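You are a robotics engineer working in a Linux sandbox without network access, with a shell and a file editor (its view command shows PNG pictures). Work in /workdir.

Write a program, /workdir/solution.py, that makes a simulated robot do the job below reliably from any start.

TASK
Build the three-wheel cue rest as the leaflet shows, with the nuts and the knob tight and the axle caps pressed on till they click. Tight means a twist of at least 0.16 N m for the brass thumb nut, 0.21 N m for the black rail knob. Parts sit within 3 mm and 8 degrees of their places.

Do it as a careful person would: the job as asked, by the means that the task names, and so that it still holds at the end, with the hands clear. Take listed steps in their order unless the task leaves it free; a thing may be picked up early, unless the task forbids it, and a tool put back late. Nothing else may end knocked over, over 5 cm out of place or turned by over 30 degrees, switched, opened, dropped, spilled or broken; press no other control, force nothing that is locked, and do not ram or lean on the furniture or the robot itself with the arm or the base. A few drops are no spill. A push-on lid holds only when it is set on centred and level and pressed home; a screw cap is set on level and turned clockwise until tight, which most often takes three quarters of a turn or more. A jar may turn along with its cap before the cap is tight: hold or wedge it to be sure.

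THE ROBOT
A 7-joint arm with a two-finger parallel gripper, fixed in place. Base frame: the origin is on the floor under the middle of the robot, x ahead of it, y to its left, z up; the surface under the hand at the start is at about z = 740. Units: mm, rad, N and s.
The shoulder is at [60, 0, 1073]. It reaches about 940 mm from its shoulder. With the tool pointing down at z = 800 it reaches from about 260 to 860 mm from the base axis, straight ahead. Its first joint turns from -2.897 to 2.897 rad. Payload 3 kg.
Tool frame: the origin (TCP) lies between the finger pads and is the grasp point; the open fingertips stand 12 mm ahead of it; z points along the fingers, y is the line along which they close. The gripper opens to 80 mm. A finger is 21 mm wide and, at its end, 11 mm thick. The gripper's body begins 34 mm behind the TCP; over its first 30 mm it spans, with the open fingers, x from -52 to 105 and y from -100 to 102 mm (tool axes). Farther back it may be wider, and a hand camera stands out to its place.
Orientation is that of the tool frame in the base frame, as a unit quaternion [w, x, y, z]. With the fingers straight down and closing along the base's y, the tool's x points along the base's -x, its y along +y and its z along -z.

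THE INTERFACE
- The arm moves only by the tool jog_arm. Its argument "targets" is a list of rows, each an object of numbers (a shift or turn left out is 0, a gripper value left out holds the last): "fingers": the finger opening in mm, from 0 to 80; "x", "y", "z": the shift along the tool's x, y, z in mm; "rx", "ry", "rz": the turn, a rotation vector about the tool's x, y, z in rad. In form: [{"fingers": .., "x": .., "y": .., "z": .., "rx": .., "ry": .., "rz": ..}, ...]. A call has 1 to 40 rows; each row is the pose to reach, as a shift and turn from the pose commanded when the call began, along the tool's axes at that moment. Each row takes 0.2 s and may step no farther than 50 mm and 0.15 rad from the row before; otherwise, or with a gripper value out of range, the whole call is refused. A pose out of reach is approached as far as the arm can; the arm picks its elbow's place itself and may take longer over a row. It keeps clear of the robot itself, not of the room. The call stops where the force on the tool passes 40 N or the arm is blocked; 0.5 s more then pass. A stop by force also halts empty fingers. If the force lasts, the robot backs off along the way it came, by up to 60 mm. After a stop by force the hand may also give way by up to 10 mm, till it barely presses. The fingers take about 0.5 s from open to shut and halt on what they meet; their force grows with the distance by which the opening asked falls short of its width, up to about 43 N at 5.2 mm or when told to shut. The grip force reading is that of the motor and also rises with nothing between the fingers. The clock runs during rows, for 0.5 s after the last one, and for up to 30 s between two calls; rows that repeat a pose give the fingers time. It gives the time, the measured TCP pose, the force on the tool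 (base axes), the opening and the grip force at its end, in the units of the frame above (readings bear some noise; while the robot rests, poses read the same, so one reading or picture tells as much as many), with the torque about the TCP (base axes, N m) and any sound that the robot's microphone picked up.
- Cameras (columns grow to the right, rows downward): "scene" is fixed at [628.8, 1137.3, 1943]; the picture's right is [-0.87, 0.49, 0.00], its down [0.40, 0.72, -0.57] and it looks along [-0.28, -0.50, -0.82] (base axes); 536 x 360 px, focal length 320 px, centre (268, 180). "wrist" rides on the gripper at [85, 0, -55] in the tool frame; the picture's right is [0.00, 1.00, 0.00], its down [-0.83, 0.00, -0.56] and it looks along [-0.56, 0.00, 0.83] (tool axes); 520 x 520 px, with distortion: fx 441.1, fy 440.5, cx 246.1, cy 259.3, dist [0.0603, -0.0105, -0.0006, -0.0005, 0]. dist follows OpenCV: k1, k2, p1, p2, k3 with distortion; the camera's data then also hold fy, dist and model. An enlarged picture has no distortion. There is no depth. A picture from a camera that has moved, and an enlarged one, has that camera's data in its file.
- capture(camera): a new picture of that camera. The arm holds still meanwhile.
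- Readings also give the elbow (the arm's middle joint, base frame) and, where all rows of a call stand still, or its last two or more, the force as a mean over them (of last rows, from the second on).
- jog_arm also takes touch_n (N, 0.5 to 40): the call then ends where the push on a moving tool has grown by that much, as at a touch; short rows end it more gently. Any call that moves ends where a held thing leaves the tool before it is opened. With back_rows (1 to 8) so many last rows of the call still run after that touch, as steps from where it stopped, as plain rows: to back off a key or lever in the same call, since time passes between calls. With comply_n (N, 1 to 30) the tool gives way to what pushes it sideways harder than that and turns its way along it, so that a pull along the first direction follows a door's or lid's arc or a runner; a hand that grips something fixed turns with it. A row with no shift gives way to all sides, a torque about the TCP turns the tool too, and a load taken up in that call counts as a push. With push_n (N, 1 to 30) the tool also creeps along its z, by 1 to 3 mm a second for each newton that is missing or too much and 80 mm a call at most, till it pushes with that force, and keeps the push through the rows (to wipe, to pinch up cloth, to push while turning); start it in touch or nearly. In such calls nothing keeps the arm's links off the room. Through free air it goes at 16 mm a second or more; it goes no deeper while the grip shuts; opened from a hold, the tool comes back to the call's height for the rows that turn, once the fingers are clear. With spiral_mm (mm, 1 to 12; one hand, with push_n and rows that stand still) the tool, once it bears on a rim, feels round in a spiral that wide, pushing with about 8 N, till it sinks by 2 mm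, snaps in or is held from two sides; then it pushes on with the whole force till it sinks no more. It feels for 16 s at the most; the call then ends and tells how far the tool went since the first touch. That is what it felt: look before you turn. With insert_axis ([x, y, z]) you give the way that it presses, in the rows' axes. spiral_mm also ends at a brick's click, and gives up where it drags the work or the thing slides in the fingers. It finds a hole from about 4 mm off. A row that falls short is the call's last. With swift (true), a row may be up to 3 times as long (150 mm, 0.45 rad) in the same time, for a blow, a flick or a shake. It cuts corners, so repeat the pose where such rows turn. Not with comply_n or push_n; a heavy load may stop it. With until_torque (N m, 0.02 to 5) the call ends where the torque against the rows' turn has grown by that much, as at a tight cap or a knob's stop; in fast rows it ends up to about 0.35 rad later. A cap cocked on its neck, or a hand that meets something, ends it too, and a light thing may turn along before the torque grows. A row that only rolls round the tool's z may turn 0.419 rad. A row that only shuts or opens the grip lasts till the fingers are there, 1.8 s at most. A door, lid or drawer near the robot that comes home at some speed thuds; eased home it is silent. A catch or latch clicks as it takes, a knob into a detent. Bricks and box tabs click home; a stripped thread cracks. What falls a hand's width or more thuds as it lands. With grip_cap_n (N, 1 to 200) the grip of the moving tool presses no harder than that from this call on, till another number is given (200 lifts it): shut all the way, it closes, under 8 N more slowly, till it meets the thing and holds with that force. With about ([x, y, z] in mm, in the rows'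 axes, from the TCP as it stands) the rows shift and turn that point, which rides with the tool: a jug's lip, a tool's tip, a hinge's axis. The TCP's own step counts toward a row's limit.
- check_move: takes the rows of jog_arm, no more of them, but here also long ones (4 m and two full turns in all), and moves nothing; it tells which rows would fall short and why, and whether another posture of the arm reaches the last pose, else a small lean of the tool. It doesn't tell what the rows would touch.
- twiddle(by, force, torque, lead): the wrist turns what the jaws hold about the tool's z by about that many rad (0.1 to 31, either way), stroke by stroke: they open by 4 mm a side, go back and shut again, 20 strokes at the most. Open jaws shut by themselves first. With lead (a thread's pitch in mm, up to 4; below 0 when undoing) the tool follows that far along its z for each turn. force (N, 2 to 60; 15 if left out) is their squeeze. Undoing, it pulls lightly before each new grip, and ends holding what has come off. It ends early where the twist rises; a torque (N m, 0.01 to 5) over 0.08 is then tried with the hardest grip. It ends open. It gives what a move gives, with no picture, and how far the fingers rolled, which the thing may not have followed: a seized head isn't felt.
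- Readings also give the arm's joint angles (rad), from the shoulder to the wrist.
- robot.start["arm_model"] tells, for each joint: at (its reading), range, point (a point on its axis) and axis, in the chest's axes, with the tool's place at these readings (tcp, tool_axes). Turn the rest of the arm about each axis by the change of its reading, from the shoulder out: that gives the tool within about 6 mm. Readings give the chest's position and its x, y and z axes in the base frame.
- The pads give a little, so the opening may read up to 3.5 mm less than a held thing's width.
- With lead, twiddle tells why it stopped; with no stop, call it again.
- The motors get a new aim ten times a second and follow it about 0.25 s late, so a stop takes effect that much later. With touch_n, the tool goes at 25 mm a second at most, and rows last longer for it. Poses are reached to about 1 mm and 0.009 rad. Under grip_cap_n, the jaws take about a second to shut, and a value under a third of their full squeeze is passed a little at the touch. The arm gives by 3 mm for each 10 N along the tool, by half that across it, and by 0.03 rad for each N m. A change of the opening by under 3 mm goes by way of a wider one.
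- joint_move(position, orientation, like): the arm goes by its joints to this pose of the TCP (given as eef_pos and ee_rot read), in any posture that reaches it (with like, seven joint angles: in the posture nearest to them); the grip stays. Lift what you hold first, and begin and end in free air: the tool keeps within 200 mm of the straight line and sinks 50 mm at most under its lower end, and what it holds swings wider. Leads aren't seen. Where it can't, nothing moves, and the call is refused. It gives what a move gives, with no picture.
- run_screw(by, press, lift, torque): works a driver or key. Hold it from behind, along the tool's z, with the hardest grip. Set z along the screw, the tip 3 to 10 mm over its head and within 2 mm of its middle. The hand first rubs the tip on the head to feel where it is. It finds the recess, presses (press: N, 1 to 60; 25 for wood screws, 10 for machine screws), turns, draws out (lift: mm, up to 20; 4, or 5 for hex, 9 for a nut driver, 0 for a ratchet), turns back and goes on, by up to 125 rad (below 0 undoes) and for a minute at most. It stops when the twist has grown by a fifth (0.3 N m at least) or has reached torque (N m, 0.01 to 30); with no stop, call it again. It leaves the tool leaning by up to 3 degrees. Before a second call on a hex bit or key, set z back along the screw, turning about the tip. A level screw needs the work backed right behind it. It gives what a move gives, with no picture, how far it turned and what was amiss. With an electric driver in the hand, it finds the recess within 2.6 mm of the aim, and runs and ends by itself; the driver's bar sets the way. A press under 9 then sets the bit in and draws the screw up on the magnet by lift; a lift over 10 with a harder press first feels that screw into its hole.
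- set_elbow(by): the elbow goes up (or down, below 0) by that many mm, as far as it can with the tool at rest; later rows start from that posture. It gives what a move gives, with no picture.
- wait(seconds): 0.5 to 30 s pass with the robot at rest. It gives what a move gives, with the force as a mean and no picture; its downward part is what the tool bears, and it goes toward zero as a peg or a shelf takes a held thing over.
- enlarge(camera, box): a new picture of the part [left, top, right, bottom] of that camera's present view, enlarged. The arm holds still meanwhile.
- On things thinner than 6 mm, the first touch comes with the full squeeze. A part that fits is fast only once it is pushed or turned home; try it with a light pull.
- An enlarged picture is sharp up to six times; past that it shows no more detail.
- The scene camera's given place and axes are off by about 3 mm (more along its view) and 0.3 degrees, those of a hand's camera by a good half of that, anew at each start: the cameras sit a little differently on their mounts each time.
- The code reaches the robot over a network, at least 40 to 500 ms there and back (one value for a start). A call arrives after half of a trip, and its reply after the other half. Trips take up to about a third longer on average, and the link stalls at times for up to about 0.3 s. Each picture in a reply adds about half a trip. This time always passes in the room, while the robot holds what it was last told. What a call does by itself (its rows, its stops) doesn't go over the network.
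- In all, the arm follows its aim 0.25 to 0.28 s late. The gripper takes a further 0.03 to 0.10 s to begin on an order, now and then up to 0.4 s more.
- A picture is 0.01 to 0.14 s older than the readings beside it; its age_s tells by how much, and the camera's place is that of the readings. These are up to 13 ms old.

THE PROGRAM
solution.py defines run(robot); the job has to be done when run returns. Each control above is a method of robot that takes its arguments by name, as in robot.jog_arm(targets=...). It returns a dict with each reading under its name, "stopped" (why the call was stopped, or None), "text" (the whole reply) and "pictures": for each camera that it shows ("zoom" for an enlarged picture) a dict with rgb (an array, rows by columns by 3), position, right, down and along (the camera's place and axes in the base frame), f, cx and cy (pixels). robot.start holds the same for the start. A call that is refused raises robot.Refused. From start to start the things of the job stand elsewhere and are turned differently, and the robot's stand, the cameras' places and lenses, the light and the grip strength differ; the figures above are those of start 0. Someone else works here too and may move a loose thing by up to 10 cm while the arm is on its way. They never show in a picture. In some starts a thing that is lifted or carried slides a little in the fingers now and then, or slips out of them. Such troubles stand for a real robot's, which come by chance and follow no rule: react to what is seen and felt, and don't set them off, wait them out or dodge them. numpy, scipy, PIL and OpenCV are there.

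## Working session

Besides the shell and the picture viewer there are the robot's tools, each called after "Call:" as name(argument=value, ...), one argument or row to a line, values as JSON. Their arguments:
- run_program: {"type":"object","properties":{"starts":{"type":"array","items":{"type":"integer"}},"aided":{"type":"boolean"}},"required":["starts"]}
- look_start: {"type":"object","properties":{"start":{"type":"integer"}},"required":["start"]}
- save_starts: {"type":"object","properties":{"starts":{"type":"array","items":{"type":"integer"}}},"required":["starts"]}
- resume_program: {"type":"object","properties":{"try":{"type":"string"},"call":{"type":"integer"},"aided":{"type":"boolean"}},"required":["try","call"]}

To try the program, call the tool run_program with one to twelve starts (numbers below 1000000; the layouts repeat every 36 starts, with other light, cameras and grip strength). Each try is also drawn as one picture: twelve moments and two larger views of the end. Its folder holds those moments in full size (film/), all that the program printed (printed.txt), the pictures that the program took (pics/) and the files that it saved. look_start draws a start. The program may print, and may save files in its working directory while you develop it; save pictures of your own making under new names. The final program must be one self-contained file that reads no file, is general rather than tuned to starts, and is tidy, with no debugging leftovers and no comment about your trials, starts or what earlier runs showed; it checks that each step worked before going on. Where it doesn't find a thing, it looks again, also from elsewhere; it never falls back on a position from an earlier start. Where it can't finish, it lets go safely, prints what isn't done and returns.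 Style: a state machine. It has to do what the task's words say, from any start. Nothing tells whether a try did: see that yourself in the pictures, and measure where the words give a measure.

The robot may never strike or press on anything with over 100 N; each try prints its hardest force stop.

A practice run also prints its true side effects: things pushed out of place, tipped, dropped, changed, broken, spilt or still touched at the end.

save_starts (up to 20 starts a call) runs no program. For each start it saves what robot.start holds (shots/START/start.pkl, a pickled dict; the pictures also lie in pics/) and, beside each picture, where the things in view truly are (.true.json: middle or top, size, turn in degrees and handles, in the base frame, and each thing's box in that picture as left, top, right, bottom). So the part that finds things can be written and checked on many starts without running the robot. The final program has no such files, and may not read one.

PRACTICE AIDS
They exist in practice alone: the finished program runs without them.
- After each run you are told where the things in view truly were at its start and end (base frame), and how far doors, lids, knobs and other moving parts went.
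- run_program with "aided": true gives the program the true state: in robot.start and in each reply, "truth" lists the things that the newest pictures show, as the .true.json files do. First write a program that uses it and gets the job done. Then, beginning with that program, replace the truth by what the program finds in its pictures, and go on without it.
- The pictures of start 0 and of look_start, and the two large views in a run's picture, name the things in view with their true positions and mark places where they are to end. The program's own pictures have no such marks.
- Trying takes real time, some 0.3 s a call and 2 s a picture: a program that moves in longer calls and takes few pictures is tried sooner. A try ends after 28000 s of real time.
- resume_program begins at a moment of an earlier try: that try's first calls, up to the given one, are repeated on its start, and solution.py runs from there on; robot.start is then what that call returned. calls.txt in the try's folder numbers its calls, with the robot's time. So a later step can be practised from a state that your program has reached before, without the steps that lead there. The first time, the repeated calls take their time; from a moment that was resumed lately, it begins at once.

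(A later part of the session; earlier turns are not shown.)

View /workdir/tmp/a.jpg

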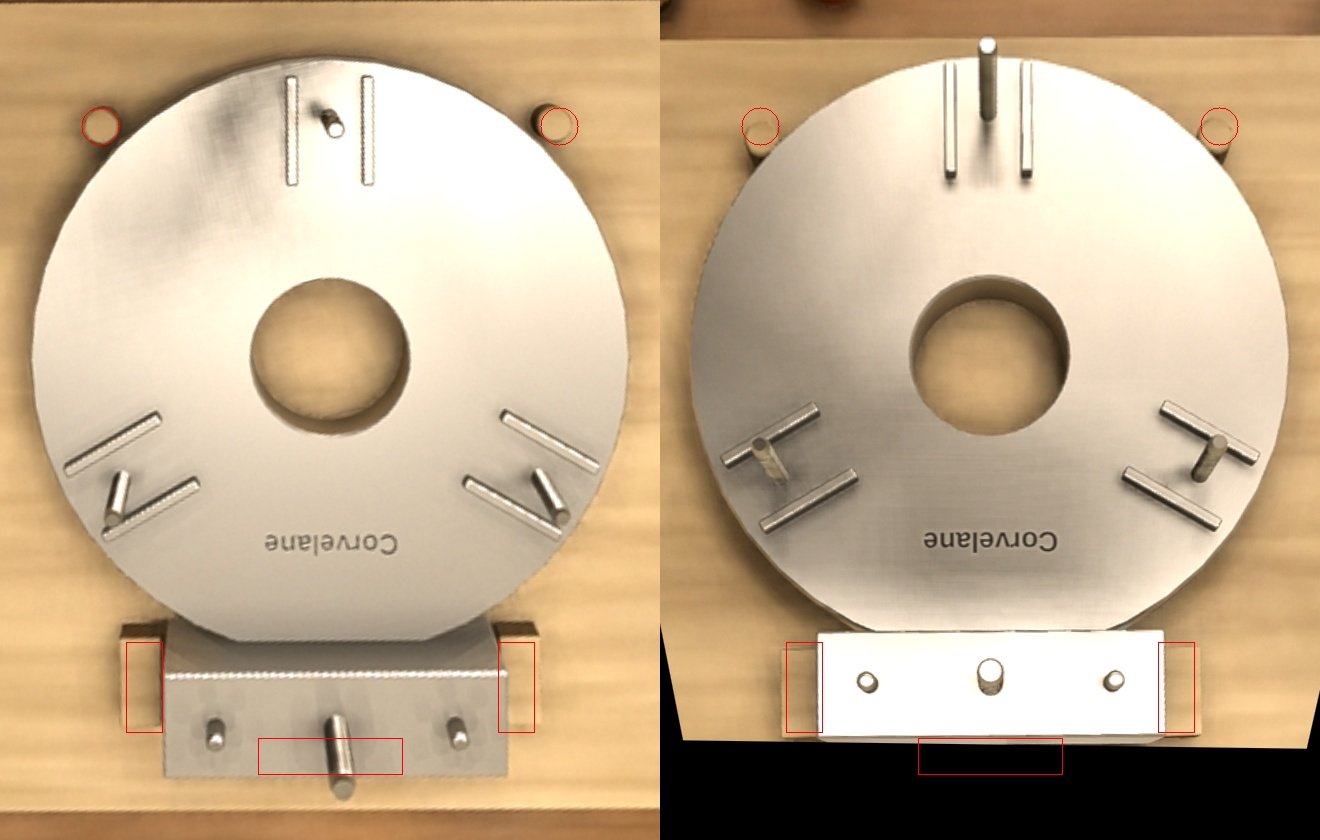

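View /workdir/tmp/b.jpg

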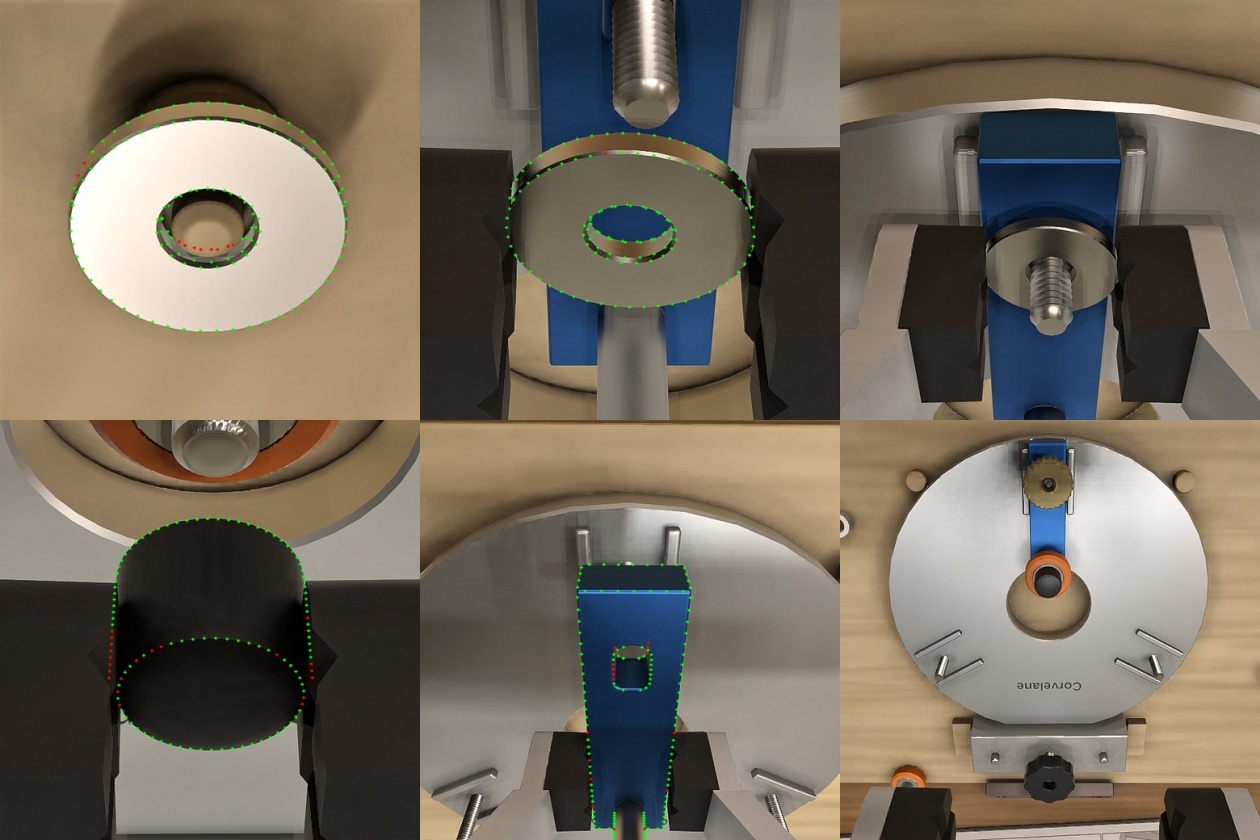

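```bash
cd /workdir && ls . src dev runs | head -120 && wc -l src/*.py
```

```text
.:
dev
pics
runs
shots
solution.py
src
start0
tmp

dev:
build.py
common.py
e_data.py
e_geom.py
e_phys.py
e_screw.py
e_screw2.py
e_screw3.py
lib.py
t_cal.py
t_col.py
t_search.py

runs:
002_start1
003_start18
004_start18
005_start18
006_start0
006_start18
006_start5
006_start7
007_start18
008_start18
009_start18
010_start18
011_start18
012_start0
012_start14
012_start5
012_start8
013_start1
013_start10
013_start11
013_start12
013_start2
013_start3
013_start4
013_start5
013_start6
013_start7
013_start8
013_start9

src:
10_geometry.py
20_shapes.py
25_models.py
30_view.py
35_search.py
50_arm.py
55_eyes.py
60_bench.py
65_finding.py
   79 src/10_geometry.py
  113 src/20_shapes.py
   63 src/25_models.py
  158 src/30_view.py
   62 src/35_search.py
  105 src/50_arm.py
   61 src/55_eyes.py
   52 src/60_bench.py
   62 src/65_finding.py
  755 total
```

```bash
cd /workdir && cat src/00* src/10* src/20* src/25* 2>/dev/null
```

```text
import numpy as np
import cv2
from numpy.lib.stride_tricks import sliding_window_view
from scipy.linalg import block_diag
from scipy.spatial.transform import Rotation

UP = np.array([0.0, 0.0, 1.0])
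FREE = 1e6


# ---------------------------------------------------------------- geometry

def unit(v):
    v = np.asarray(v, float)
    return v / np.maximum(np.linalg.norm(v, axis=-1, keepdims=True), 1e-12)


def grid(*axes):
    return np.stack(np.meshgrid(*axes, indexing="ij"), -1).reshape(-1, len(axes))


def turn(vector):
    return Rotation.from_rotvec(vector).as_matrix()


def turn_vector(R):
    return Rotation.from_matrix(R).as_rotvec()


def turn_between(a, b):
    """The smallest rotation that takes the unit vector a to b."""
    axis = np.cross(a, b)
    if np.linalg.norm(axis) < 1e-9:
        axis = np.cross(a, [1.0, 0.0, 0.0] if abs(a[0]) < 0.9 else [0.0, 1.0, 0.0])
    return turn(unit(axis) * np.arccos(np.clip(np.dot(a, b), -1, 1)))


def pose(R=None, p=(0, 0, 0)):
    T = np.eye(4)
    if R is not None:
        T[:3, :3] = R
    T[:3, 3] = p
    return T


def inverse(T):
    return pose(T[:3, :3].T, -T[:3, :3].T @ T[:3, 3])


def apply(T, points):
    return np.asarray(points, float) @ T[:3, :3].T + T[:3, 3]


def shifted(T, by):
    return pose(T[:3, :3], T[:3, 3] + by)


def nudged(T, step):
    """T after a shift and a turn (six numbers) along its own axes."""
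    return T @ pose(turn(step[3:6]), step[:3])


def wrap(angle, low=-np.pi):
    return (angle - low) % (2 * np.pi) + low


def heading(angle):
    return np.array([np.cos(angle), np.sin(angle), 0.0])


def bearing(v):
    return float(np.arctan2(v[1], v[0]))


def slant(axis):
    """The angle between an axis and the vertical."""
    return float(np.arccos(np.clip(axis[2], -1, 1)))


# ---------------------------------------------------------------- shapes
# A shape is a list of bodies. A body tells which points lie inside it and where an
# eye at a given place sees its edges, as rows of: point, direction, slack (mm).

def straight_edge(a, b, gap, slack=0.0):
    a, b = np.asarray(a, float), np.asarray(b, float)
    count = max(2, int(np.linalg.norm(b - a) / gap))
    s = (np.arange(count)[:, None] + 0.5) / count
    return np.c_[a + (b - a) * s, np.tile(unit(b - a), (count, 1)), np.full(count, slack)]


def round_edge(radius, centre, gap, slack=0.0, arc=(0.0, 2 * np.pi)):
    count = max(3, int(radius * (arc[1] - arc[0]) / gap))
    a = arc[0] + (arc[1] - arc[0]) * (np.arange(count) + 0.5) / count
    out = np.c_[np.cos(a), np.sin(a), 0 * a]
    return np.c_[out * radius + centre, np.cross(UP, out), np.full(count, slack)]


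class Turned:
    """A body of revolution about z. Profile and bore are lists of (radius, z), bottom up;
    rings are its visible circles (radius, z, slack), walls its sides (radius, z, z, slack)."""

    def __init__(self, profile, rings, walls=(), bore=(), at=(0, 0, 0), gap=1.2):
        self.profile, self.bore = np.array(profile, float), np.array(bore, float)
        self.walls, self.at, self.gap = walls, np.array(at, float), gap
        self.rings = np.vstack([round_edge(r, self.at + UP * z, gap, slack) for r, z, slack in rings])

    def inside(self, points, skin):
        q = points - self.at
        r, z = np.hypot(q[..., 0], q[..., 1]), q[..., 2]
        within = (z > self.profile[0, 1] + skin) & (z < self.profile[-1, 1] - skin)
        within &= r < np.interp(z, self.profile[:, 1], self.profile[:, 0]) - skin
        if len(self.bore):
            within &= r > np.interp(z, self.bore[:, 1], self.bore[:, 0]) + skin
        return within

    def edges(self, eye):
        found = [self.rings]
        to_eye = eye - self.at
        distance = np.hypot(to_eye[0], to_eye[1])
        for r, low, high, slack in self.walls:
            if distance > 3 * r:
                for side in (-1, 1):
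                    foot = self.at + r * heading(bearing(to_eye) + side * np.arccos(r / distance))
                    found.append(straight_edge(foot + UP * low, foot + UP * high, self.gap * 0.7, slack))
        return np.vstack(found)

    def surface(self):
        lines = [np.linspace(a, b, 2 + int(np.linalg.norm(b - a) / 1.5))
                 for a, b in zip(self.profile, self.profile[1:])]
        lines += [np.c_[np.linspace(1, r, int(r)), np.full(int(r), z)] for r, z in self.profile[[0, -1]]]
        points = np.vstack([round_edge(r, self.at + UP * z, 1.5)[:, :3] for r, z in np.vstack(lines)])
        return points[self.inside(points, -0.05)]


class Block:
    """A box with upright holes, each given as (x, half length, half width, corner radius)."""

    def __init__(self, size, at=(0, 0, 0), holes=(), gap=2.5, slack=0.1, feet=True, yaw=0.0):
        self.half, self.place, self.holes = np.array(size) / 2, pose(turn(UP * yaw), at), holes
        corners = grid((-1, 1), (-1, 1), (-1, 1))
        lines = [straight_edge(a * self.half, b * self.half, gap, slack)
                 for a in corners for b in corners if (b - a).sum() == 2 and (b >= a).all() and (feet or b[2] > 0)]
        for x, length, width, r in holes:
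            for z in (-self.half[2], self.half[2]):
                for k, (sx, sy) in enumerate(((1, 1), (-1, 1), (-1, -1), (1, -1))):
                    centre = [x + sx * (length - r), sy * (width - r), z]
                    lines.append(round_edge(r, centre, gap / 2, slack, (k * np.pi / 2, (k + 1) * np.pi / 2)))
                for y in (-width, width) if length > r else ():
                    lines.append(straight_edge([x - length + r, y, z], [x + length - r, y, z], gap / 2, slack))
        lines = np.vstack(lines)
        self.lines = np.c_[apply(self.place, lines[:, :3]), lines[:, 3:6] @ self.place[:3, :3].T, lines[:, 6]]

    def inside(self, points, skin):
        q = apply(inverse(self.place), points)
        within = (np.abs(q) < self.half - skin).all(-1)
        for x, length, width, r in self.holes:
            within &= np.hypot(np.maximum(np.abs(q[..., 0] - x) - length + r, 0),
                               np.maximum(np.abs(q[..., 1]) - width + r, 0)) > r + skin
        return within

    def edges(self, eye):
        return self.lines

    def surface(self):
        points = grid(*[np.linspace(-h, h, 2 + int(2 * h / 1.5)) for h in self.half])
        points = apply(self.place, points[(np.abs(points) > self.half - 1e-6).any(1)])
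        return points[self.inside(points, -0.05)]


class Shape:
    STEPS = np.array([0.5, 1, 1.6, 2.4, 3.4, 4.6, 6, 8, 10, 13, 16, 20, 25, 31, 38])[:, None, None]

    def __init__(self, *bodies):
        self.bodies = bodies
        self.surface = np.vstack([b.surface() for b in bodies])
        self.radius = np.linalg.norm(self.surface, axis=1).max()

    def inside(self, points, skin=0.0):
        return np.any([b.inside(points, skin) for b in self.bodies], axis=0)

    def edges(self, eye):
        """The edge rows that the shape itself doesn't hide from the eye."""
        rows = np.vstack([b.edges(eye) for b in self.bodies])
        sight = rows[:, :3] + unit(eye - rows[:, :3]) * self.STEPS
        return rows[~self.inside(sight, 0.1).any(0)]


def peg(radius, height, tip, bevel, at, gap=1.0):
    return Turned([(radius, 0), (radius, height - bevel), (tip, height)], [(tip, height, 0.05)],
                  [(radius, 1, height - bevel, 0.1)], at=at, gap=gap)


def holed(radius, z, bevel):
    """The two circles of a hole's bevelled mouth in a face at z."""
    return [(radius + bevel, z, 0.0), (radius, z - np.sign(z) * bevel, 0.0)]


def both_faces(rings):
    return rings + [(r, -z, slack) for r, z, slack in rings]


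def bevelled_bore(radius, half, bevel):
    return [(radius + bevel, -half), (radius, bevel - half), (radius, half - bevel), (radius + bevel, half)]


def hand_nut(radius, flute, collar, shoulder, half, bore):
    """A fluted head on a round collar, with a threaded bore."""
    mean = radius - flute
    rings = [(mean - 0.5, half, flute), (mean, half - 0.7, flute), (mean, shoulder, flute), (collar, 0.1 - half, 0.15)]
    return Shape(Turned([(collar, -half), (collar, shoulder), (mean, shoulder), (mean, half - 0.7), (mean - 0.5, half)],
                        rings + both_faces(holed(bore, half, 0.5)),
                        [(radius - flute / 3, shoulder, half - 0.7, flute * 0.7), (collar, -half, shoulder, 0.05)],
                        bevelled_bore(bore, half, 0.5)))


def cue_rest_frame():
    """Its origin is the middle of the plate's top; x points to the rail block."""
    plate = Turned([(99.8, -12), (99.8, -1), (99, 0)], [(98.9, 0, 0.3), (99.6, -1, 0.3), (26.6, 0, 0.2)],
                   bore=[(26.2, -12), (26.2, -1), (26.6, 0)], gap=4)
    block = Block((32.1, 109.5, 26), (RAIL[0], 0, RAIL[2] - 13), slack=0.25, feet=False)
    studs = [peg(2.95, STUD_LENGTH, 1.96, 1, STUD_RADIUS * heading(a)) for a in SPOKES]
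    pins = [peg(3.05, 7.5, 1.6, 1.3, RAIL + [0, y, 0]) for y in (-38, 38)]
    ribs = [Block((36, 3.8, 4), turn(UP * a) @ [76, y, 2], slack=0.35, gap=3, feet=False, yaw=a)
            for a in SPOKES for y in (-12.6, 12.6)]
    return Shape(plate, block, peg(3.95, STUD_LENGTH, 2.9, 1, RAIL), *studs, *pins, *ribs)


TABLE, BOARD, PLATE = 740.0, 749.0, 761.0       # heights of the tops
SPOKES = (np.pi / 3, -np.pi / 3, np.pi)
STUD_RADIUS, STUD_LENGTH = 80.0, 23.0
RAIL = np.array([111.0, 0.0, 14.1])             # the foot of the rail stud
SLOT_X, AXLE_X, AXLE_LENGTH = 21.8, -29.1, 25.0

FRAME = cue_rest_frame()
SHAPES = {
    "arm": Shape(Block((79.8, 19.7, 10), holes=[(SLOT_X, 5.8, 3.7, 2.6)]),
                 peg(3.97, AXLE_LENGTH, 2.8, 1.2, (AXLE_X, 0, 5))),
    "bar": Shape(Block((99.7, 21.8, 10), holes=[(x, r, r, r) for x, r in ((-38, 3.85), (0, 4.85), (38, 3.85))])),
    "washer": Shape(Turned([(9.95, -1), (9.95, 1)], both_faces([(9.85, 0.95, 0.1)] + holed(3.4, 1, 0.3)),
                           bore=bevelled_bore(3.4, 1, 0.3))),
    "spacer": Shape(Turned([(7.5, -4), (7.5, 4)], both_faces([(7.35, 3.95, 0.1)] + holed(4.4, 4, 0.5)),
                           [(7.5, -3.7, 3.7, 0.0)], bevelled_bore(4.4, 4, 0.5), gap=1.0)),
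    "wheel": Shape(Turned([(11.5, -5), (13, -3.5), (13, 3.5), (11.5, 5)],
                          both_faces([(13, 3.5, 0.0), (11.5, 5, 0.0), (8.5, 5, 0.05)] + holed(4.4, 5, 0.6)),
                          [(13, -3.5, 3.5, 0.0)], bevelled_bore(4.4, 5, 0.6))),
    "cap": Shape(Turned([(7.5, -5.5), (7.5, 4), (6.8, 4.8), (2, 5.5)],
                        [(7.4, -5.45, 0.1), (6.8, 4.8, 0.1), (4.2, -5.5, 0.2)], [(7.5, -5.3, 4, 0.0)],
                        [(4.2, -5.5), (4.2, 2), (-1, 2.1)], gap=0.8)),
    "nut": hand_nut(13.0, 0.3, 8.05, -1.2, 7.5, 3.4),
    "knob": hand_nut(17.0, 0.8, 8.9, -2.3, 9.5, 4.4),
}
LONG = ("arm", "bar")
REVERSIBLE = ("bar", "washer", "spacer", "wheel")
```

```bash
cd /workdir && cat src/30* src/35*
```

```text
# ---------------------------------------------------------------- pictures and edge fitting

class Mount:
    """The hand camera's place on the tool: as the robot gives it, and the error in that."""

    def __init__(self, given):
        self.given, self.error, self.scale = given, np.eye(4), 1.0

    @property
    def true(self):
        return self.given @ self.error


def camera_pose(picture):
    axes = np.array([picture["right"], picture["down"], picture["along"]], float).T
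    return pose(Rotation.from_matrix(axes).as_matrix(), picture["position"])


class View:
    """A picture without distortion, with its camera and its edges."""

    def __init__(self, picture, mount):
        self.rgb, self.mount = np.asarray(picture["rgb"]), mount
        self.given = camera_pose(picture)
        self.focal, self.centre = picture["f"], np.array([picture["cx"], picture["cy"]], float)
        self.size = np.array(self.rgb.shape[1::-1])
        smooth = cv2.GaussianBlur(np.log(self.rgb.astype(np.float32) + 20), (0, 0), 1.1)
        gx, gy = (cv2.Sobel(smooth, cv2.CV_32F, *d, scale=1 / 8) for d in ((1, 0), (0, 1)))
        self.tensor = np.dstack([(a * b).mean(2) for a, b in ((gx, gx), (gx, gy), (gy, gy))])
        self.faint = 0.008 + 2 * float(np.sqrt(np.median(self.tensor[..., 0] + self.tensor[..., 2])))

    @property
    def camera(self):
        return self.given @ self.mount.error

    @property
    def tool(self):
        return self.given @ inverse(self.mount.given)

    @property
    def f(self):
        return self.focal * self.mount.scale

    def project(self, points):
        q = apply(inverse(self.camera), points)
        return q[..., :2] / np.maximum(q[..., 2:], 1.0) * self.f + self.centre

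    def rays(self, pixels):
        q = (np.asarray(pixels, float) - self.centre) / self.f
        return unit(np.concatenate([q, np.ones_like(q[..., :1])], -1)) @ self.camera[:3, :3].T

    def on_plane(self, pixels, z):
        eye, d = self.camera[:3, 3], self.rays(pixels)
        return eye + d * ((z - eye[2]) / np.minimum(d[..., 2:], -1e-3))

    def shows(self, pixels, border=2):
        return ((pixels > border) & (pixels < self.size - 1 - border)).all(-1)

    def clarity(self, J, nx, ny, strict=3.0):
        """How clear (0 to 1) an edge with this normal is where the gradients' products are J."""
        across = J[..., 0] * nx * nx + 2 * J[..., 1] * nx * ny + J[..., 2] * ny * ny
        e = np.sqrt(np.maximum(across - strict * (J[..., 0] + J[..., 2] - across), 0))
        return e / (e + self.faint)

    def strength(self, pixels, normals):
        J = cv2.remap(self.tensor, pixels.astype(np.float32), None, cv2.INTER_LINEAR)
        return self.clarity(J, normals[:, :1], normals[:, 1:])


class Outline:
    """The visible edge points of a shape at a pose, as one view shows them."""

    def __init__(self, view, shape, T, hidden=None):
        self.view = view
        in_camera = inverse(view.camera) @ T
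        rows = shape.edges(inverse(in_camera)[:3, 3])
        q = apply(in_camera, rows[:, :3])
        along = rows[:, 3:6] @ in_camera[:3, :3].T
        flat = q[:, :2] / q[:, 2:]
        run = along[:, :2] - flat * along[:, 2:]
        pixels = flat * view.f + view.centre
        keep = view.shows(pixels) & (np.linalg.norm(run, axis=1) > 0.25)
        if hidden:
            keep &= ~hidden(view, apply(T, rows[:, :3]))
        self.local, self.slack, self.q, self.pixels = rows[keep, :3], rows[keep, 6], q[keep], pixels[keep]
        self.length = np.minimum(np.linalg.norm(run[keep], axis=1), 1)
        self.normals = unit(run[keep, ::-1] * [-1, 1])
        self.outward = (self.normals * flat[keep]).sum(1)
        self.planes = np.c_[self.normals, -self.outward]
        self.pixel = self.q[:, 2] / view.f
        planes = self.planes @ in_camera[:3, :3]
        self.jacobian = np.c_[planes, np.cross(self.local, planes)]

    def match(self, reach):
        """For each point: how far off (mm) the likeliest edge lies, its trust and the spread."""
        spread = np.sqrt(reach ** 2 + self.slack ** 2 + (0.6 * self.pixel) ** 2)
        if not len(spread):
            return spread, spread, spread
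        half = int(2.5 * (spread / self.pixel).max()) + 2
        steps = np.arange(-half, half + 1.0)
        e = self.view.strength(self.pixels[:, None] + self.normals[:, None] * steps[:, None], self.normals)
        before, here, after = e[:, :-2], e[:, 1:-1], e[:, 2:]
        off = (steps[1:-1] + 0.5 * (after - before) / np.maximum(2 * here - before - after, 1e-6))
        off *= self.pixel[:, None]
        trust = ((here > before) & (here >= after)) * here ** 2 * np.exp(-0.5 * (off / spread[:, None]) ** 2)
        best = np.arange(len(e)), trust.argmax(1)
        return np.where(trust[best] > 0, off[best], 0.0), trust[best], spread


def normal_equations(jacobian, off, trust, spread):
    weight = trust / spread ** 2
    return jacobian.T @ (jacobian * weight[:, None]), jacobian.T @ (weight * off)


def fit(shape, T, views, reaches, hidden=None, prior=None):
    """Draws the shape's pose onto the edges in the views. A prior is a function of the pose
    that gives further equations (jacobian, misses), each scaled to a spread of one."""
    for reach in reaches:
        A, b = np.diag([1, 1, 1, 100, 100, 100]) / (2 * reach + 0.5) ** 2, np.zeros(6)
        for view in views:
            outline = Outline(view, shape, T, hidden)
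            dA, db = normal_equations(outline.jacobian, *outline.match(reach))
            A, b = A + dA / 4, b + db / 4
        if prior:
            jacobian, misses = prior(T)
            A, b = A + jacobian.T @ jacobian, b + jacobian.T @ misses
        T = nudged(T, np.linalg.solve(A, b))
    return T


def agreement(shape, T, views, hidden=None, reach=0.15):
    """The share of the shape's edges that each view bears out."""
    shares = []
    for view in views:
        outline = Outline(view, shape, T, hidden)
        shares.append((outline.match(reach)[1] * outline.length).sum() / (outline.length.sum() + 8))
    return np.array(shares)


def calibrate(mount, shape, T, views, reaches, prior):
    """Fits the shape's pose together with the error of the camera's mount and lens."""
    stiffness = 1 / np.array([2, 2, 3.5, 0.004, 0.004, 0.004, 0.002]) ** 2
    for reach in reaches:
        jacobian, misses = prior(T)
        A = block_diag(jacobian.T @ jacobian, np.diag(stiffness))
        b = np.r_[jacobian.T @ misses,
                  -stiffness * np.r_[mount.error[:3, 3], turn_vector(mount.error[:3, :3]), mount.scale - 1]]
        for view in views:
            o = Outline(view, shape, T)
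            jacobian = np.c_[o.jacobian, -o.planes, -np.cross(o.q, o.planes), o.outward * o.q[:, 2]]
            dA, db = normal_equations(jacobian, *o.match(reach))
            A, b = A + dA / 4, b + db / 4
        step = np.linalg.solve(A, b)
        T, mount.error = nudged(T, step[:6]), nudged(mount.error, step[6:12])
        mount.scale += step[12]
    return T


def anchor(T0, axes, spreads):
    """A prior that holds a pose near T0: the spreads are for shifts along and turns about the axes."""
    def equations(T):
        jacobian = np.kron(np.eye(2), axes.T @ T[:3, :3])
        misses = np.r_[axes.T @ (T0[:3, 3] - T[:3, 3]), axes.T @ turn_vector(T0[:3, :3] @ T[:3, :3].T)]
        return jacobian / np.array(spreads)[:, None], misses / spreads
    return equations


def level(T0):
    """A prior for a thing that lies flat at a known height."""
    return anchor(T0, np.eye(3), [FREE, FREE, 0.02, 0.0005, 0.0005, FREE])


def narrowing(reach, last=0.12):
    """Reaches for a fit that starts this far off."""
    return np.geomspace(reach, last, 3 + int(2.2 * np.log(reach / last)))


class EdgeField:
    """A view's edges by direction, in cells of about `grain` mm, for scoring an outline at many places."""
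    WAYS = 8

    def __init__(self, view, places, grain):
        self.view, self.middle = view, places.mean(0)
        self.cell = max(1.0, grain * view.f / apply(inverse(view.camera), self.middle)[2])
        shifts = np.round((view.project(places) - view.project(self.middle)) / self.cell).astype(int)
        reach = np.abs(shifts).max()
        self.shifts, layers = shifts + reach, []
        for angle in np.arange(self.WAYS) * np.pi / self.WAYS:
            layer = view.clarity(view.tensor, np.cos(angle), np.sin(angle), 1.5).astype(np.float32) ** 2
            layer = cv2.dilate(layer, np.ones((int(self.cell / 2) * 2 + 1,) * 2, np.uint8))
            layer = cv2.resize(layer, None, fx=1 / self.cell, fy=1 / self.cell, interpolation=cv2.INTER_AREA)
            layers.append(np.pad(layer - 0.3, reach + 1))
        self.windows = sliding_window_view(np.array(layers), (2 * reach + 1,) * 2, axis=(1, 2))

    def scores(self, shape, R, hidden):
        outline = Outline(self.view, shape, pose(R, self.middle), hidden)
        way = np.round(np.arctan2(*outline.normals.T[::-1]) / np.pi * self.WAYS).astype(int) % self.WAYS
        column, line = ((outline.pixels + 0.5) / self.cell + 1).astype(int).T
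        total = np.tensordot(outline.length.astype(np.float32), self.windows[way, line, column], 1)
        return total[self.shifts[:, 1], self.shifts[:, 0]]


def merit(shape, T, views, hidden=None):
    """How much edge the views bear out, less a charge for the edges that they don't."""
    outlines = [Outline(view, shape, T, hidden) for view in views]
    return sum(((o.match(0.15)[1] - 0.22) * o.length).sum() for o in outlines)


def search(shape, views, turns, places, hidden=None, prior=None, grain=0.7, keep=10):
    """The pose that suits the views best, sought from these orientations and places."""
    fields = [EdgeField(view, places, grain) for view in views]
    seeds = []
    for R in turns:
        scores = sum(field.scores(shape, R, hidden) for field in fields)
        seeds.append((scores.max(), pose(R, places[scores.argmax()])))
    seeds.sort(key=lambda seed: -seed[0])
    fits = [fit(shape, T, views, narrowing(1.3 * grain, 0.2), hidden, prior) for _, T in seeds[:keep]]
    return fit(shape, max(fits, key=lambda T: merit(shape, T, views, hidden)), views, narrowing(0.3), hidden, prior)
```

```bash
cd /workdir && cat src/50* src/55* src/60* src/65*
```

```text
# ---------------------------------------------------------------- the arm

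SHOULDER = np.array([60.0, 0.0, 1073.0])
FINGERS_DOWN = np.diag([-1.0, 1.0, -1.0])
EASY_YAW = 0.78                 # the middle of the wrist's range, from the arm's own bearing
ROW_KEYS = ("x", "y", "z", "rx", "ry", "rz")


def tool_axes(yaw, pitch=0.0):
    """Fingers down, the camera looking along yaw; a pitch above 0 steepens its view."""
    return turn(UP * yaw) @ FINGERS_DOWN @ turn([0.0, pitch, 0.0])


def posture(T):
    """The tool's yaw from the arm's bearing, and its lean as a rotation vector."""
    lean = turn_between(-UP, T[:3, 2])
    yaw = bearing(-(lean.T @ T[:3, 0])) - bearing(T[:3, 3] - SHOULDER)
    return wrap(yaw, EASY_YAW - np.pi), turn_vector(lean)


def within_reach(T):
    """Whether the wrist, which sits behind the tool and beside its axis, can take its place."""
    wrist = T[..., :3, 3] - 207 * T[..., :3, 2] - SHOULDER
    along = (wrist * T[..., :3, 2]).sum(-1)
    across = np.sqrt(np.maximum((wrist ** 2).sum(-1) - along ** 2, 0))
    return (np.hypot(along, across - 88) < 706) & (np.hypot(wrist[..., 0], wrist[..., 1]) > 230)


def between(A, B, step):
    """Poses from A to B, turning the way round that the wrist allows."""
    (yaw_a, lean_a), (yaw_b, lean_b) = posture(A), posture(B)
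    yaw_a += bearing(A[:3, 3] - SHOULDER)
    yaw_b += bearing(B[:3, 3] - SHOULDER)
    angle = abs(yaw_b - yaw_a) + np.linalg.norm(lean_b - lean_a)
    only_rolls = np.allclose(A[:3, 2:], B[:3, 2:], atol=1e-6) and np.allclose(lean_a, 0, atol=1e-6)
    count = int(max(np.linalg.norm(B[:3, 3] - A[:3, 3]) / step, angle / (0.4 if only_rolls else 0.14))) + 1
    return [pose(turn(lean_a + (lean_b - lean_a) * s) @ tool_axes(yaw_a + (yaw_b - yaw_a) * s),
                 A[:3, 3] + (B[:3, 3] - A[:3, 3]) * s) for s in np.arange(1, count + 1) / count]


def row(origin, T):
    D = inverse(origin) @ T
    return dict(zip(ROW_KEYS, map(float, np.r_[D[:3, 3], turn_vector(D[:3, :3])])))


class Arm:
    """Moves the tool to poses in the base frame and keeps the latest readings."""

    def __init__(self, robot):
        self.robot = robot
        self.note(robot.start)
        self.aim = self.pose

    def note(self, reply):
        w, x, y, z = reply["ee_rot"]
        self.pose = pose(Rotation.from_quat([x, y, z, w]).as_matrix(), reply["eef_pos"])
        self.force = np.array(reply["wrist_force"], float)
        self.opening = reply["grip_width"]
        self.reply = reply
        return reply

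    def send(self, rows, **options):
        """One call with rows of its own; the aim is read back from the arm."""
        self.note(self.robot.jog_arm(targets=rows, **options))
        self.aim = self.pose
        return self.reply

    def follow(self, poses, **options):
        """Goes through the poses; false if the arm stopped before the last."""
        while poses:
            rows = [row(self.aim, T) for T in poses[:40]]
            far = [np.linalg.norm([r["rx"], r["ry"], r["rz"]]) > 2.8 for r in rows]
            count = far.index(True) if any(far) else len(rows)
            goal, poses = poses[count - 1], poses[count:]
            self.send(rows[:count], **options)
            miss = inverse(goal) @ self.pose
            if (self.reply["stopped"] or np.linalg.norm(miss[:3, 3]) > 4
                    or np.linalg.norm(turn_vector(miss[:3, :3])) > 0.04):
                return False
            self.aim = goal
        return True

    def move(self, *goals, step=45.0, **options):
        poses = [self.aim]
        for goal in goals:
            poses += between(poses[-1], goal, step)
        return self.follow(poses[1:] + poses[-1:], **options)

    def can_move(self, *goals):
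        poses = [self.aim]
        for goal in goals:
            poses += between(poses[-1], goal, 300.0)[::-1][::6][::-1]
        reply = self.robot.check_move(targets=[row(self.aim, T) for T in poses[1:]])
        return "would fall short" not in reply

    def wait(self, seconds=0.5):
        return self.note(self.robot.wait(seconds=seconds))

    def fingers(self, opening, **options):
        aim = self.aim
        self.send([{"fingers": float(np.clip(opening, 0, 80))}], **options)
        self.aim = aim
        return self.opening


# ---------------------------------------------------------------- the hand camera

FINGER_TIP, FINGER_HALF, FINGER_THICK = 12.0, 10.5, 11.0


def behind_fingers(opening, margin=0.5):
    """A test for the points that the fingers hide in a view."""
    def hidden(view, points):
        eye = view.mount.true[:3, 3]
        way = apply(inverse(view.tool), points) - eye
        way[np.abs(way) < 1e-9] = 1e-9
        result = np.zeros(len(way), bool)
        for side in (-1, 1):
            a = (np.array([-FINGER_HALF - margin, side * (opening / 2 + 0.9 - margin), -60]) - eye) / way
            b = (np.array([FINGER_HALF + margin, side * (opening / 2 + 26), FINGER_TIP + margin]) - eye) / way
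            result |= np.minimum(a, b).max(1) < np.minimum(np.maximum(a, b).min(1), 1)
        return result
    return hidden


class Eyes:
    """Aims the hand camera and takes its pictures."""

    def __init__(self, robot, arm):
        self.robot, self.arm = robot, arm
        picture = robot.start["pictures"]["wrist"]
        self.mount = Mount(inverse(arm.pose) @ camera_pose(picture))
        self.f, self.centre = picture["f"], np.array([picture["cx"], picture["cy"]])
        self.size = np.array(np.shape(picture["rgb"])[1::-1])
        self.pairs = []

    def station(self, target, distance, yaw, pitch=0.0, steeper=0.0):
        """The tool pose that shows the target, `steeper` rad above the picture's middle."""
        R, camera = tool_axes(yaw, pitch), self.mount.true
        sight = turn([0, steeper, 0]) @ camera[:3, 2]
        return pose(R, target - R @ (camera[:3, 3] + sight * distance))

    def whole(self):
        return self.enlarge([0, 0, *self.size])

    def close_up(self, target, radius):
        q = apply(inverse(self.arm.pose @ self.mount.true), target)
        half = np.clip(radius * self.f * np.linalg.norm(q) / q[2] ** 2, 35, self.size.min() / 2)
        middle = np.clip(self.centre + self.f * q[:2] / q[2], half, self.size - half)
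        return self.enlarge([*(middle - half), *(middle + half)])

    def enlarge(self, box):
        reply = self.robot.enlarge(camera="wrist", box=[int(round(v)) for v in box])
        view = View(reply["pictures"]["zoom"], self.mount)
        self.pairs.append((self.arm.pose, view.given))
        return view

    def refine_mount(self):
        """Averages the camera's given place over the pictures so far, apart from an offset
        between the two readings that is fixed in the room."""
        A = np.vstack([np.c_[tool[:3, :3], np.eye(3)] for tool, _ in self.pairs] + [np.c_[np.zeros((3, 3)), np.eye(3)]])
        b = np.concatenate([camera[:3, 3] - tool[:3, 3] for tool, camera in self.pairs] + [np.zeros(3)])
        turns = Rotation.from_matrix([tool[:3, :3].T @ camera[:3, :3] for tool, camera in self.pairs])
        self.mount.given = pose(turns.mean().as_matrix(), np.linalg.lstsq(A, b, rcond=None)[0][:3])


# ---------------------------------------------------------------- the bench and the room on it

def finger_points(inner, opening):
    """The space that the fingers sweep as they go from the opening to the inner width."""
    levels = []
    for z in (FINGER_TIP, 8, 3, -4, -13, -23, -34):
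        outer = opening / 2 + FINGER_THICK + 0.35 * (FINGER_TIP - z)
        ys = np.linspace(inner / 2, outer, 2 + int((outer - inner / 2) / 3.5))
        levels.append(grid(np.linspace(-FINGER_HALF, FINGER_HALF, 7), np.r_[-ys, ys], [z]))
    return np.vstack(levels)


def body_points():
    underside = grid(np.linspace(-52, 105, 15), np.linspace(-102, 102, 19), [-34])
    underside = underside[np.hypot(underside[:, 0], underside[:, 1]) < 125]
    rim = underside[np.hypot(underside[:, 0], underside[:, 1]) > 95][::3]
    wrist = [round_edge(r, UP * z, 40)[:, :3] for r, z in ((70, -90), (80, -150), (100, -230))]
    return np.vstack([underside, rim * [1.12, 1, 2.3], *wrist])


BODY = body_points()


class Relief:
    """The heights of what stands on the table, on a grid of 1 mm along the board's axes."""
    CORNER, SIZE = np.array([-330.0, -700.0, 0.0]), np.array([900, 1400])

    def __init__(self, board):
        self.to_grid = pose(None, -self.CORNER) @ inverse(shifted(board, -UP * board[2, 3]))
        self.height = np.full(self.SIZE, TABLE, np.float32)
        self.grown = {}

    def cells(self, points):
        ij = np.clip(apply(self.to_grid, points)[..., :2].round().astype(int), 0, self.SIZE - 1)
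        return ij[..., 0], ij[..., 1]

    def add(self, points):
        np.maximum.at(self.height, self.cells(points), points[:, 2].astype(np.float32))

    def widened(self, margin):
        if margin not in self.grown:
            disc = cv2.getStructuringElement(cv2.MORPH_ELLIPSE, (2 * margin + 1,) * 2) if margin > 1 else None
            self.grown[margin] = cv2.dilate(self.height, disc)
        return self.grown[margin]

    def room(self, T, points, margin):
        """How far the lowest of the points, placed by T, is above what lies within the margin."""
        placed = apply(T, points)
        return float((placed[:, 2] - self.widened(margin)[self.cells(placed)]).min())

    def hand_fits(self, T, fingers, margin=1):
        return self.room(T, fingers, margin) > 0.9 and self.room(T, BODY, 9) > 3


# ---------------------------------------------------------------- finding things

def from_above(view, origin, size):
    """The view's log colours on the level grid of 1 mm that starts at origin, and where they are known."""
    M = inverse(view.camera) @ origin
    K = np.array([[view.f, 0, view.centre[0]], [0, view.f, view.centre[1]], [0, 0, 1]])
    H = K @ M[:3, [1, 0, 3]]

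    def warp(image):
        return cv2.warpPerspective(image, H, (int(size[1]), int(size[0])),
                                   flags=cv2.INTER_LINEAR | cv2.WARP_INVERSE_MAP)
    blur = 0.3 * max(1.0, view.f * view.camera[2, 2] / (origin[2, 3] - view.camera[2, 3]))
    colours = cv2.GaussianBlur(np.log(view.rgb.astype(np.float32) + 8), (0, 0), blur)
    pixels = grid(np.arange(0, view.size[1], 4), np.arange(0, view.size[0], 4))[:, ::-1] + 1.5
    clear = ~behind_fingers(80, 3.0)(view, view.on_plane(pixels, origin[2, 3])) & (view.rays(pixels)[:, 2] < -0.4)
    clear = cv2.resize(clear.reshape(view.size[1] // 4, -1).astype(np.float32), tuple(view.size))
    return warp(colours), warp(clear) > 0.99


def disc(radius, size):
    return (np.hypot(*np.mgrid[-size:size + 1, -size:size + 1]) <= radius).astype(np.float32)


def mean_over(kernel):
    return kernel / kernel.sum()


def grey_ring(view):
    """The middle of what looks like the frame's plate, a grey ring on wood, or None."""
    origin = pose(None, view.on_plane(view.centre, PLATE) - [450, 450, 0])
    colours, known = from_above(view, origin, (900, 900))
    warmth = np.clip(colours[..., 0] - colours[..., 2], -0.1, 0.6)
    warmth = np.where(known, warmth - warmth[known].mean(), 0)
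    hole, plate, rim = (cv2.filter2D(warmth, -1, mean_over(disc(outer, 120) - disc(inner, 120)))
                        for inner, outer in ((-1, 20), (32, 94), (106, 118)))
    response = np.minimum(hole, rim) - plate
    return apply(origin, [*np.unravel_index(response.argmax(), response.shape), 0]) if response.max() > 0.12 else None


def frame_near(view, middle):
    """The frame's pose from a view that shows all of it, or None."""
    plate, T = Shape(FRAME.bodies[0]), pose(None, middle)
    roughly_level = anchor(T, np.eye(3), [FREE, FREE, 3, 0.005, 0.005, FREE])
    T = fit(plate, T, [view], narrowing(8, 0.5), prior=roughly_level)
    turned = [T @ pose(turn(UP * yaw)) for yaw in np.arange(0, 2 * np.pi, 0.04)]
    T = max(turned, key=lambda T: agreement(FRAME, T, [view], reach=1.2)[0])
    T = fit(FRAME, T, [view], narrowing(2, 0.3), prior=roughly_level)
    return T if agreement(plate, T, [view], reach=0.5)[0] > 0.3 else None


def orientations(kind, yaw):
    """Every way that a part may lie; a long one points along yaw, one way or the other."""
    if kind in LONG:
        rolls = (0, 0.35, -0.35, 0.7, -0.7, 1.57) + ((-1.57, 2.8, 3.14, -2.8) if kind == "arm" else ())
        ends = (0, np.pi) if kind == "arm" else (0,)
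        return [Rotation.from_euler("ZYX", [yaw + end + off, pitch, roll]).as_matrix()
                for end in ends for off in (0, 0.12, -0.12) for pitch in (0, 0.2, -0.2) for roll in rolls]
    tilts = np.linspace(0, np.pi, 13)[:7 if kind in REVERSIBLE else 13]
    return [turn(heading(a) * tilt) for tilt in tilts
            for a in np.linspace(0, 2 * np.pi, max(1, round(22 * np.sin(tilt))), endpoint=False)]
```

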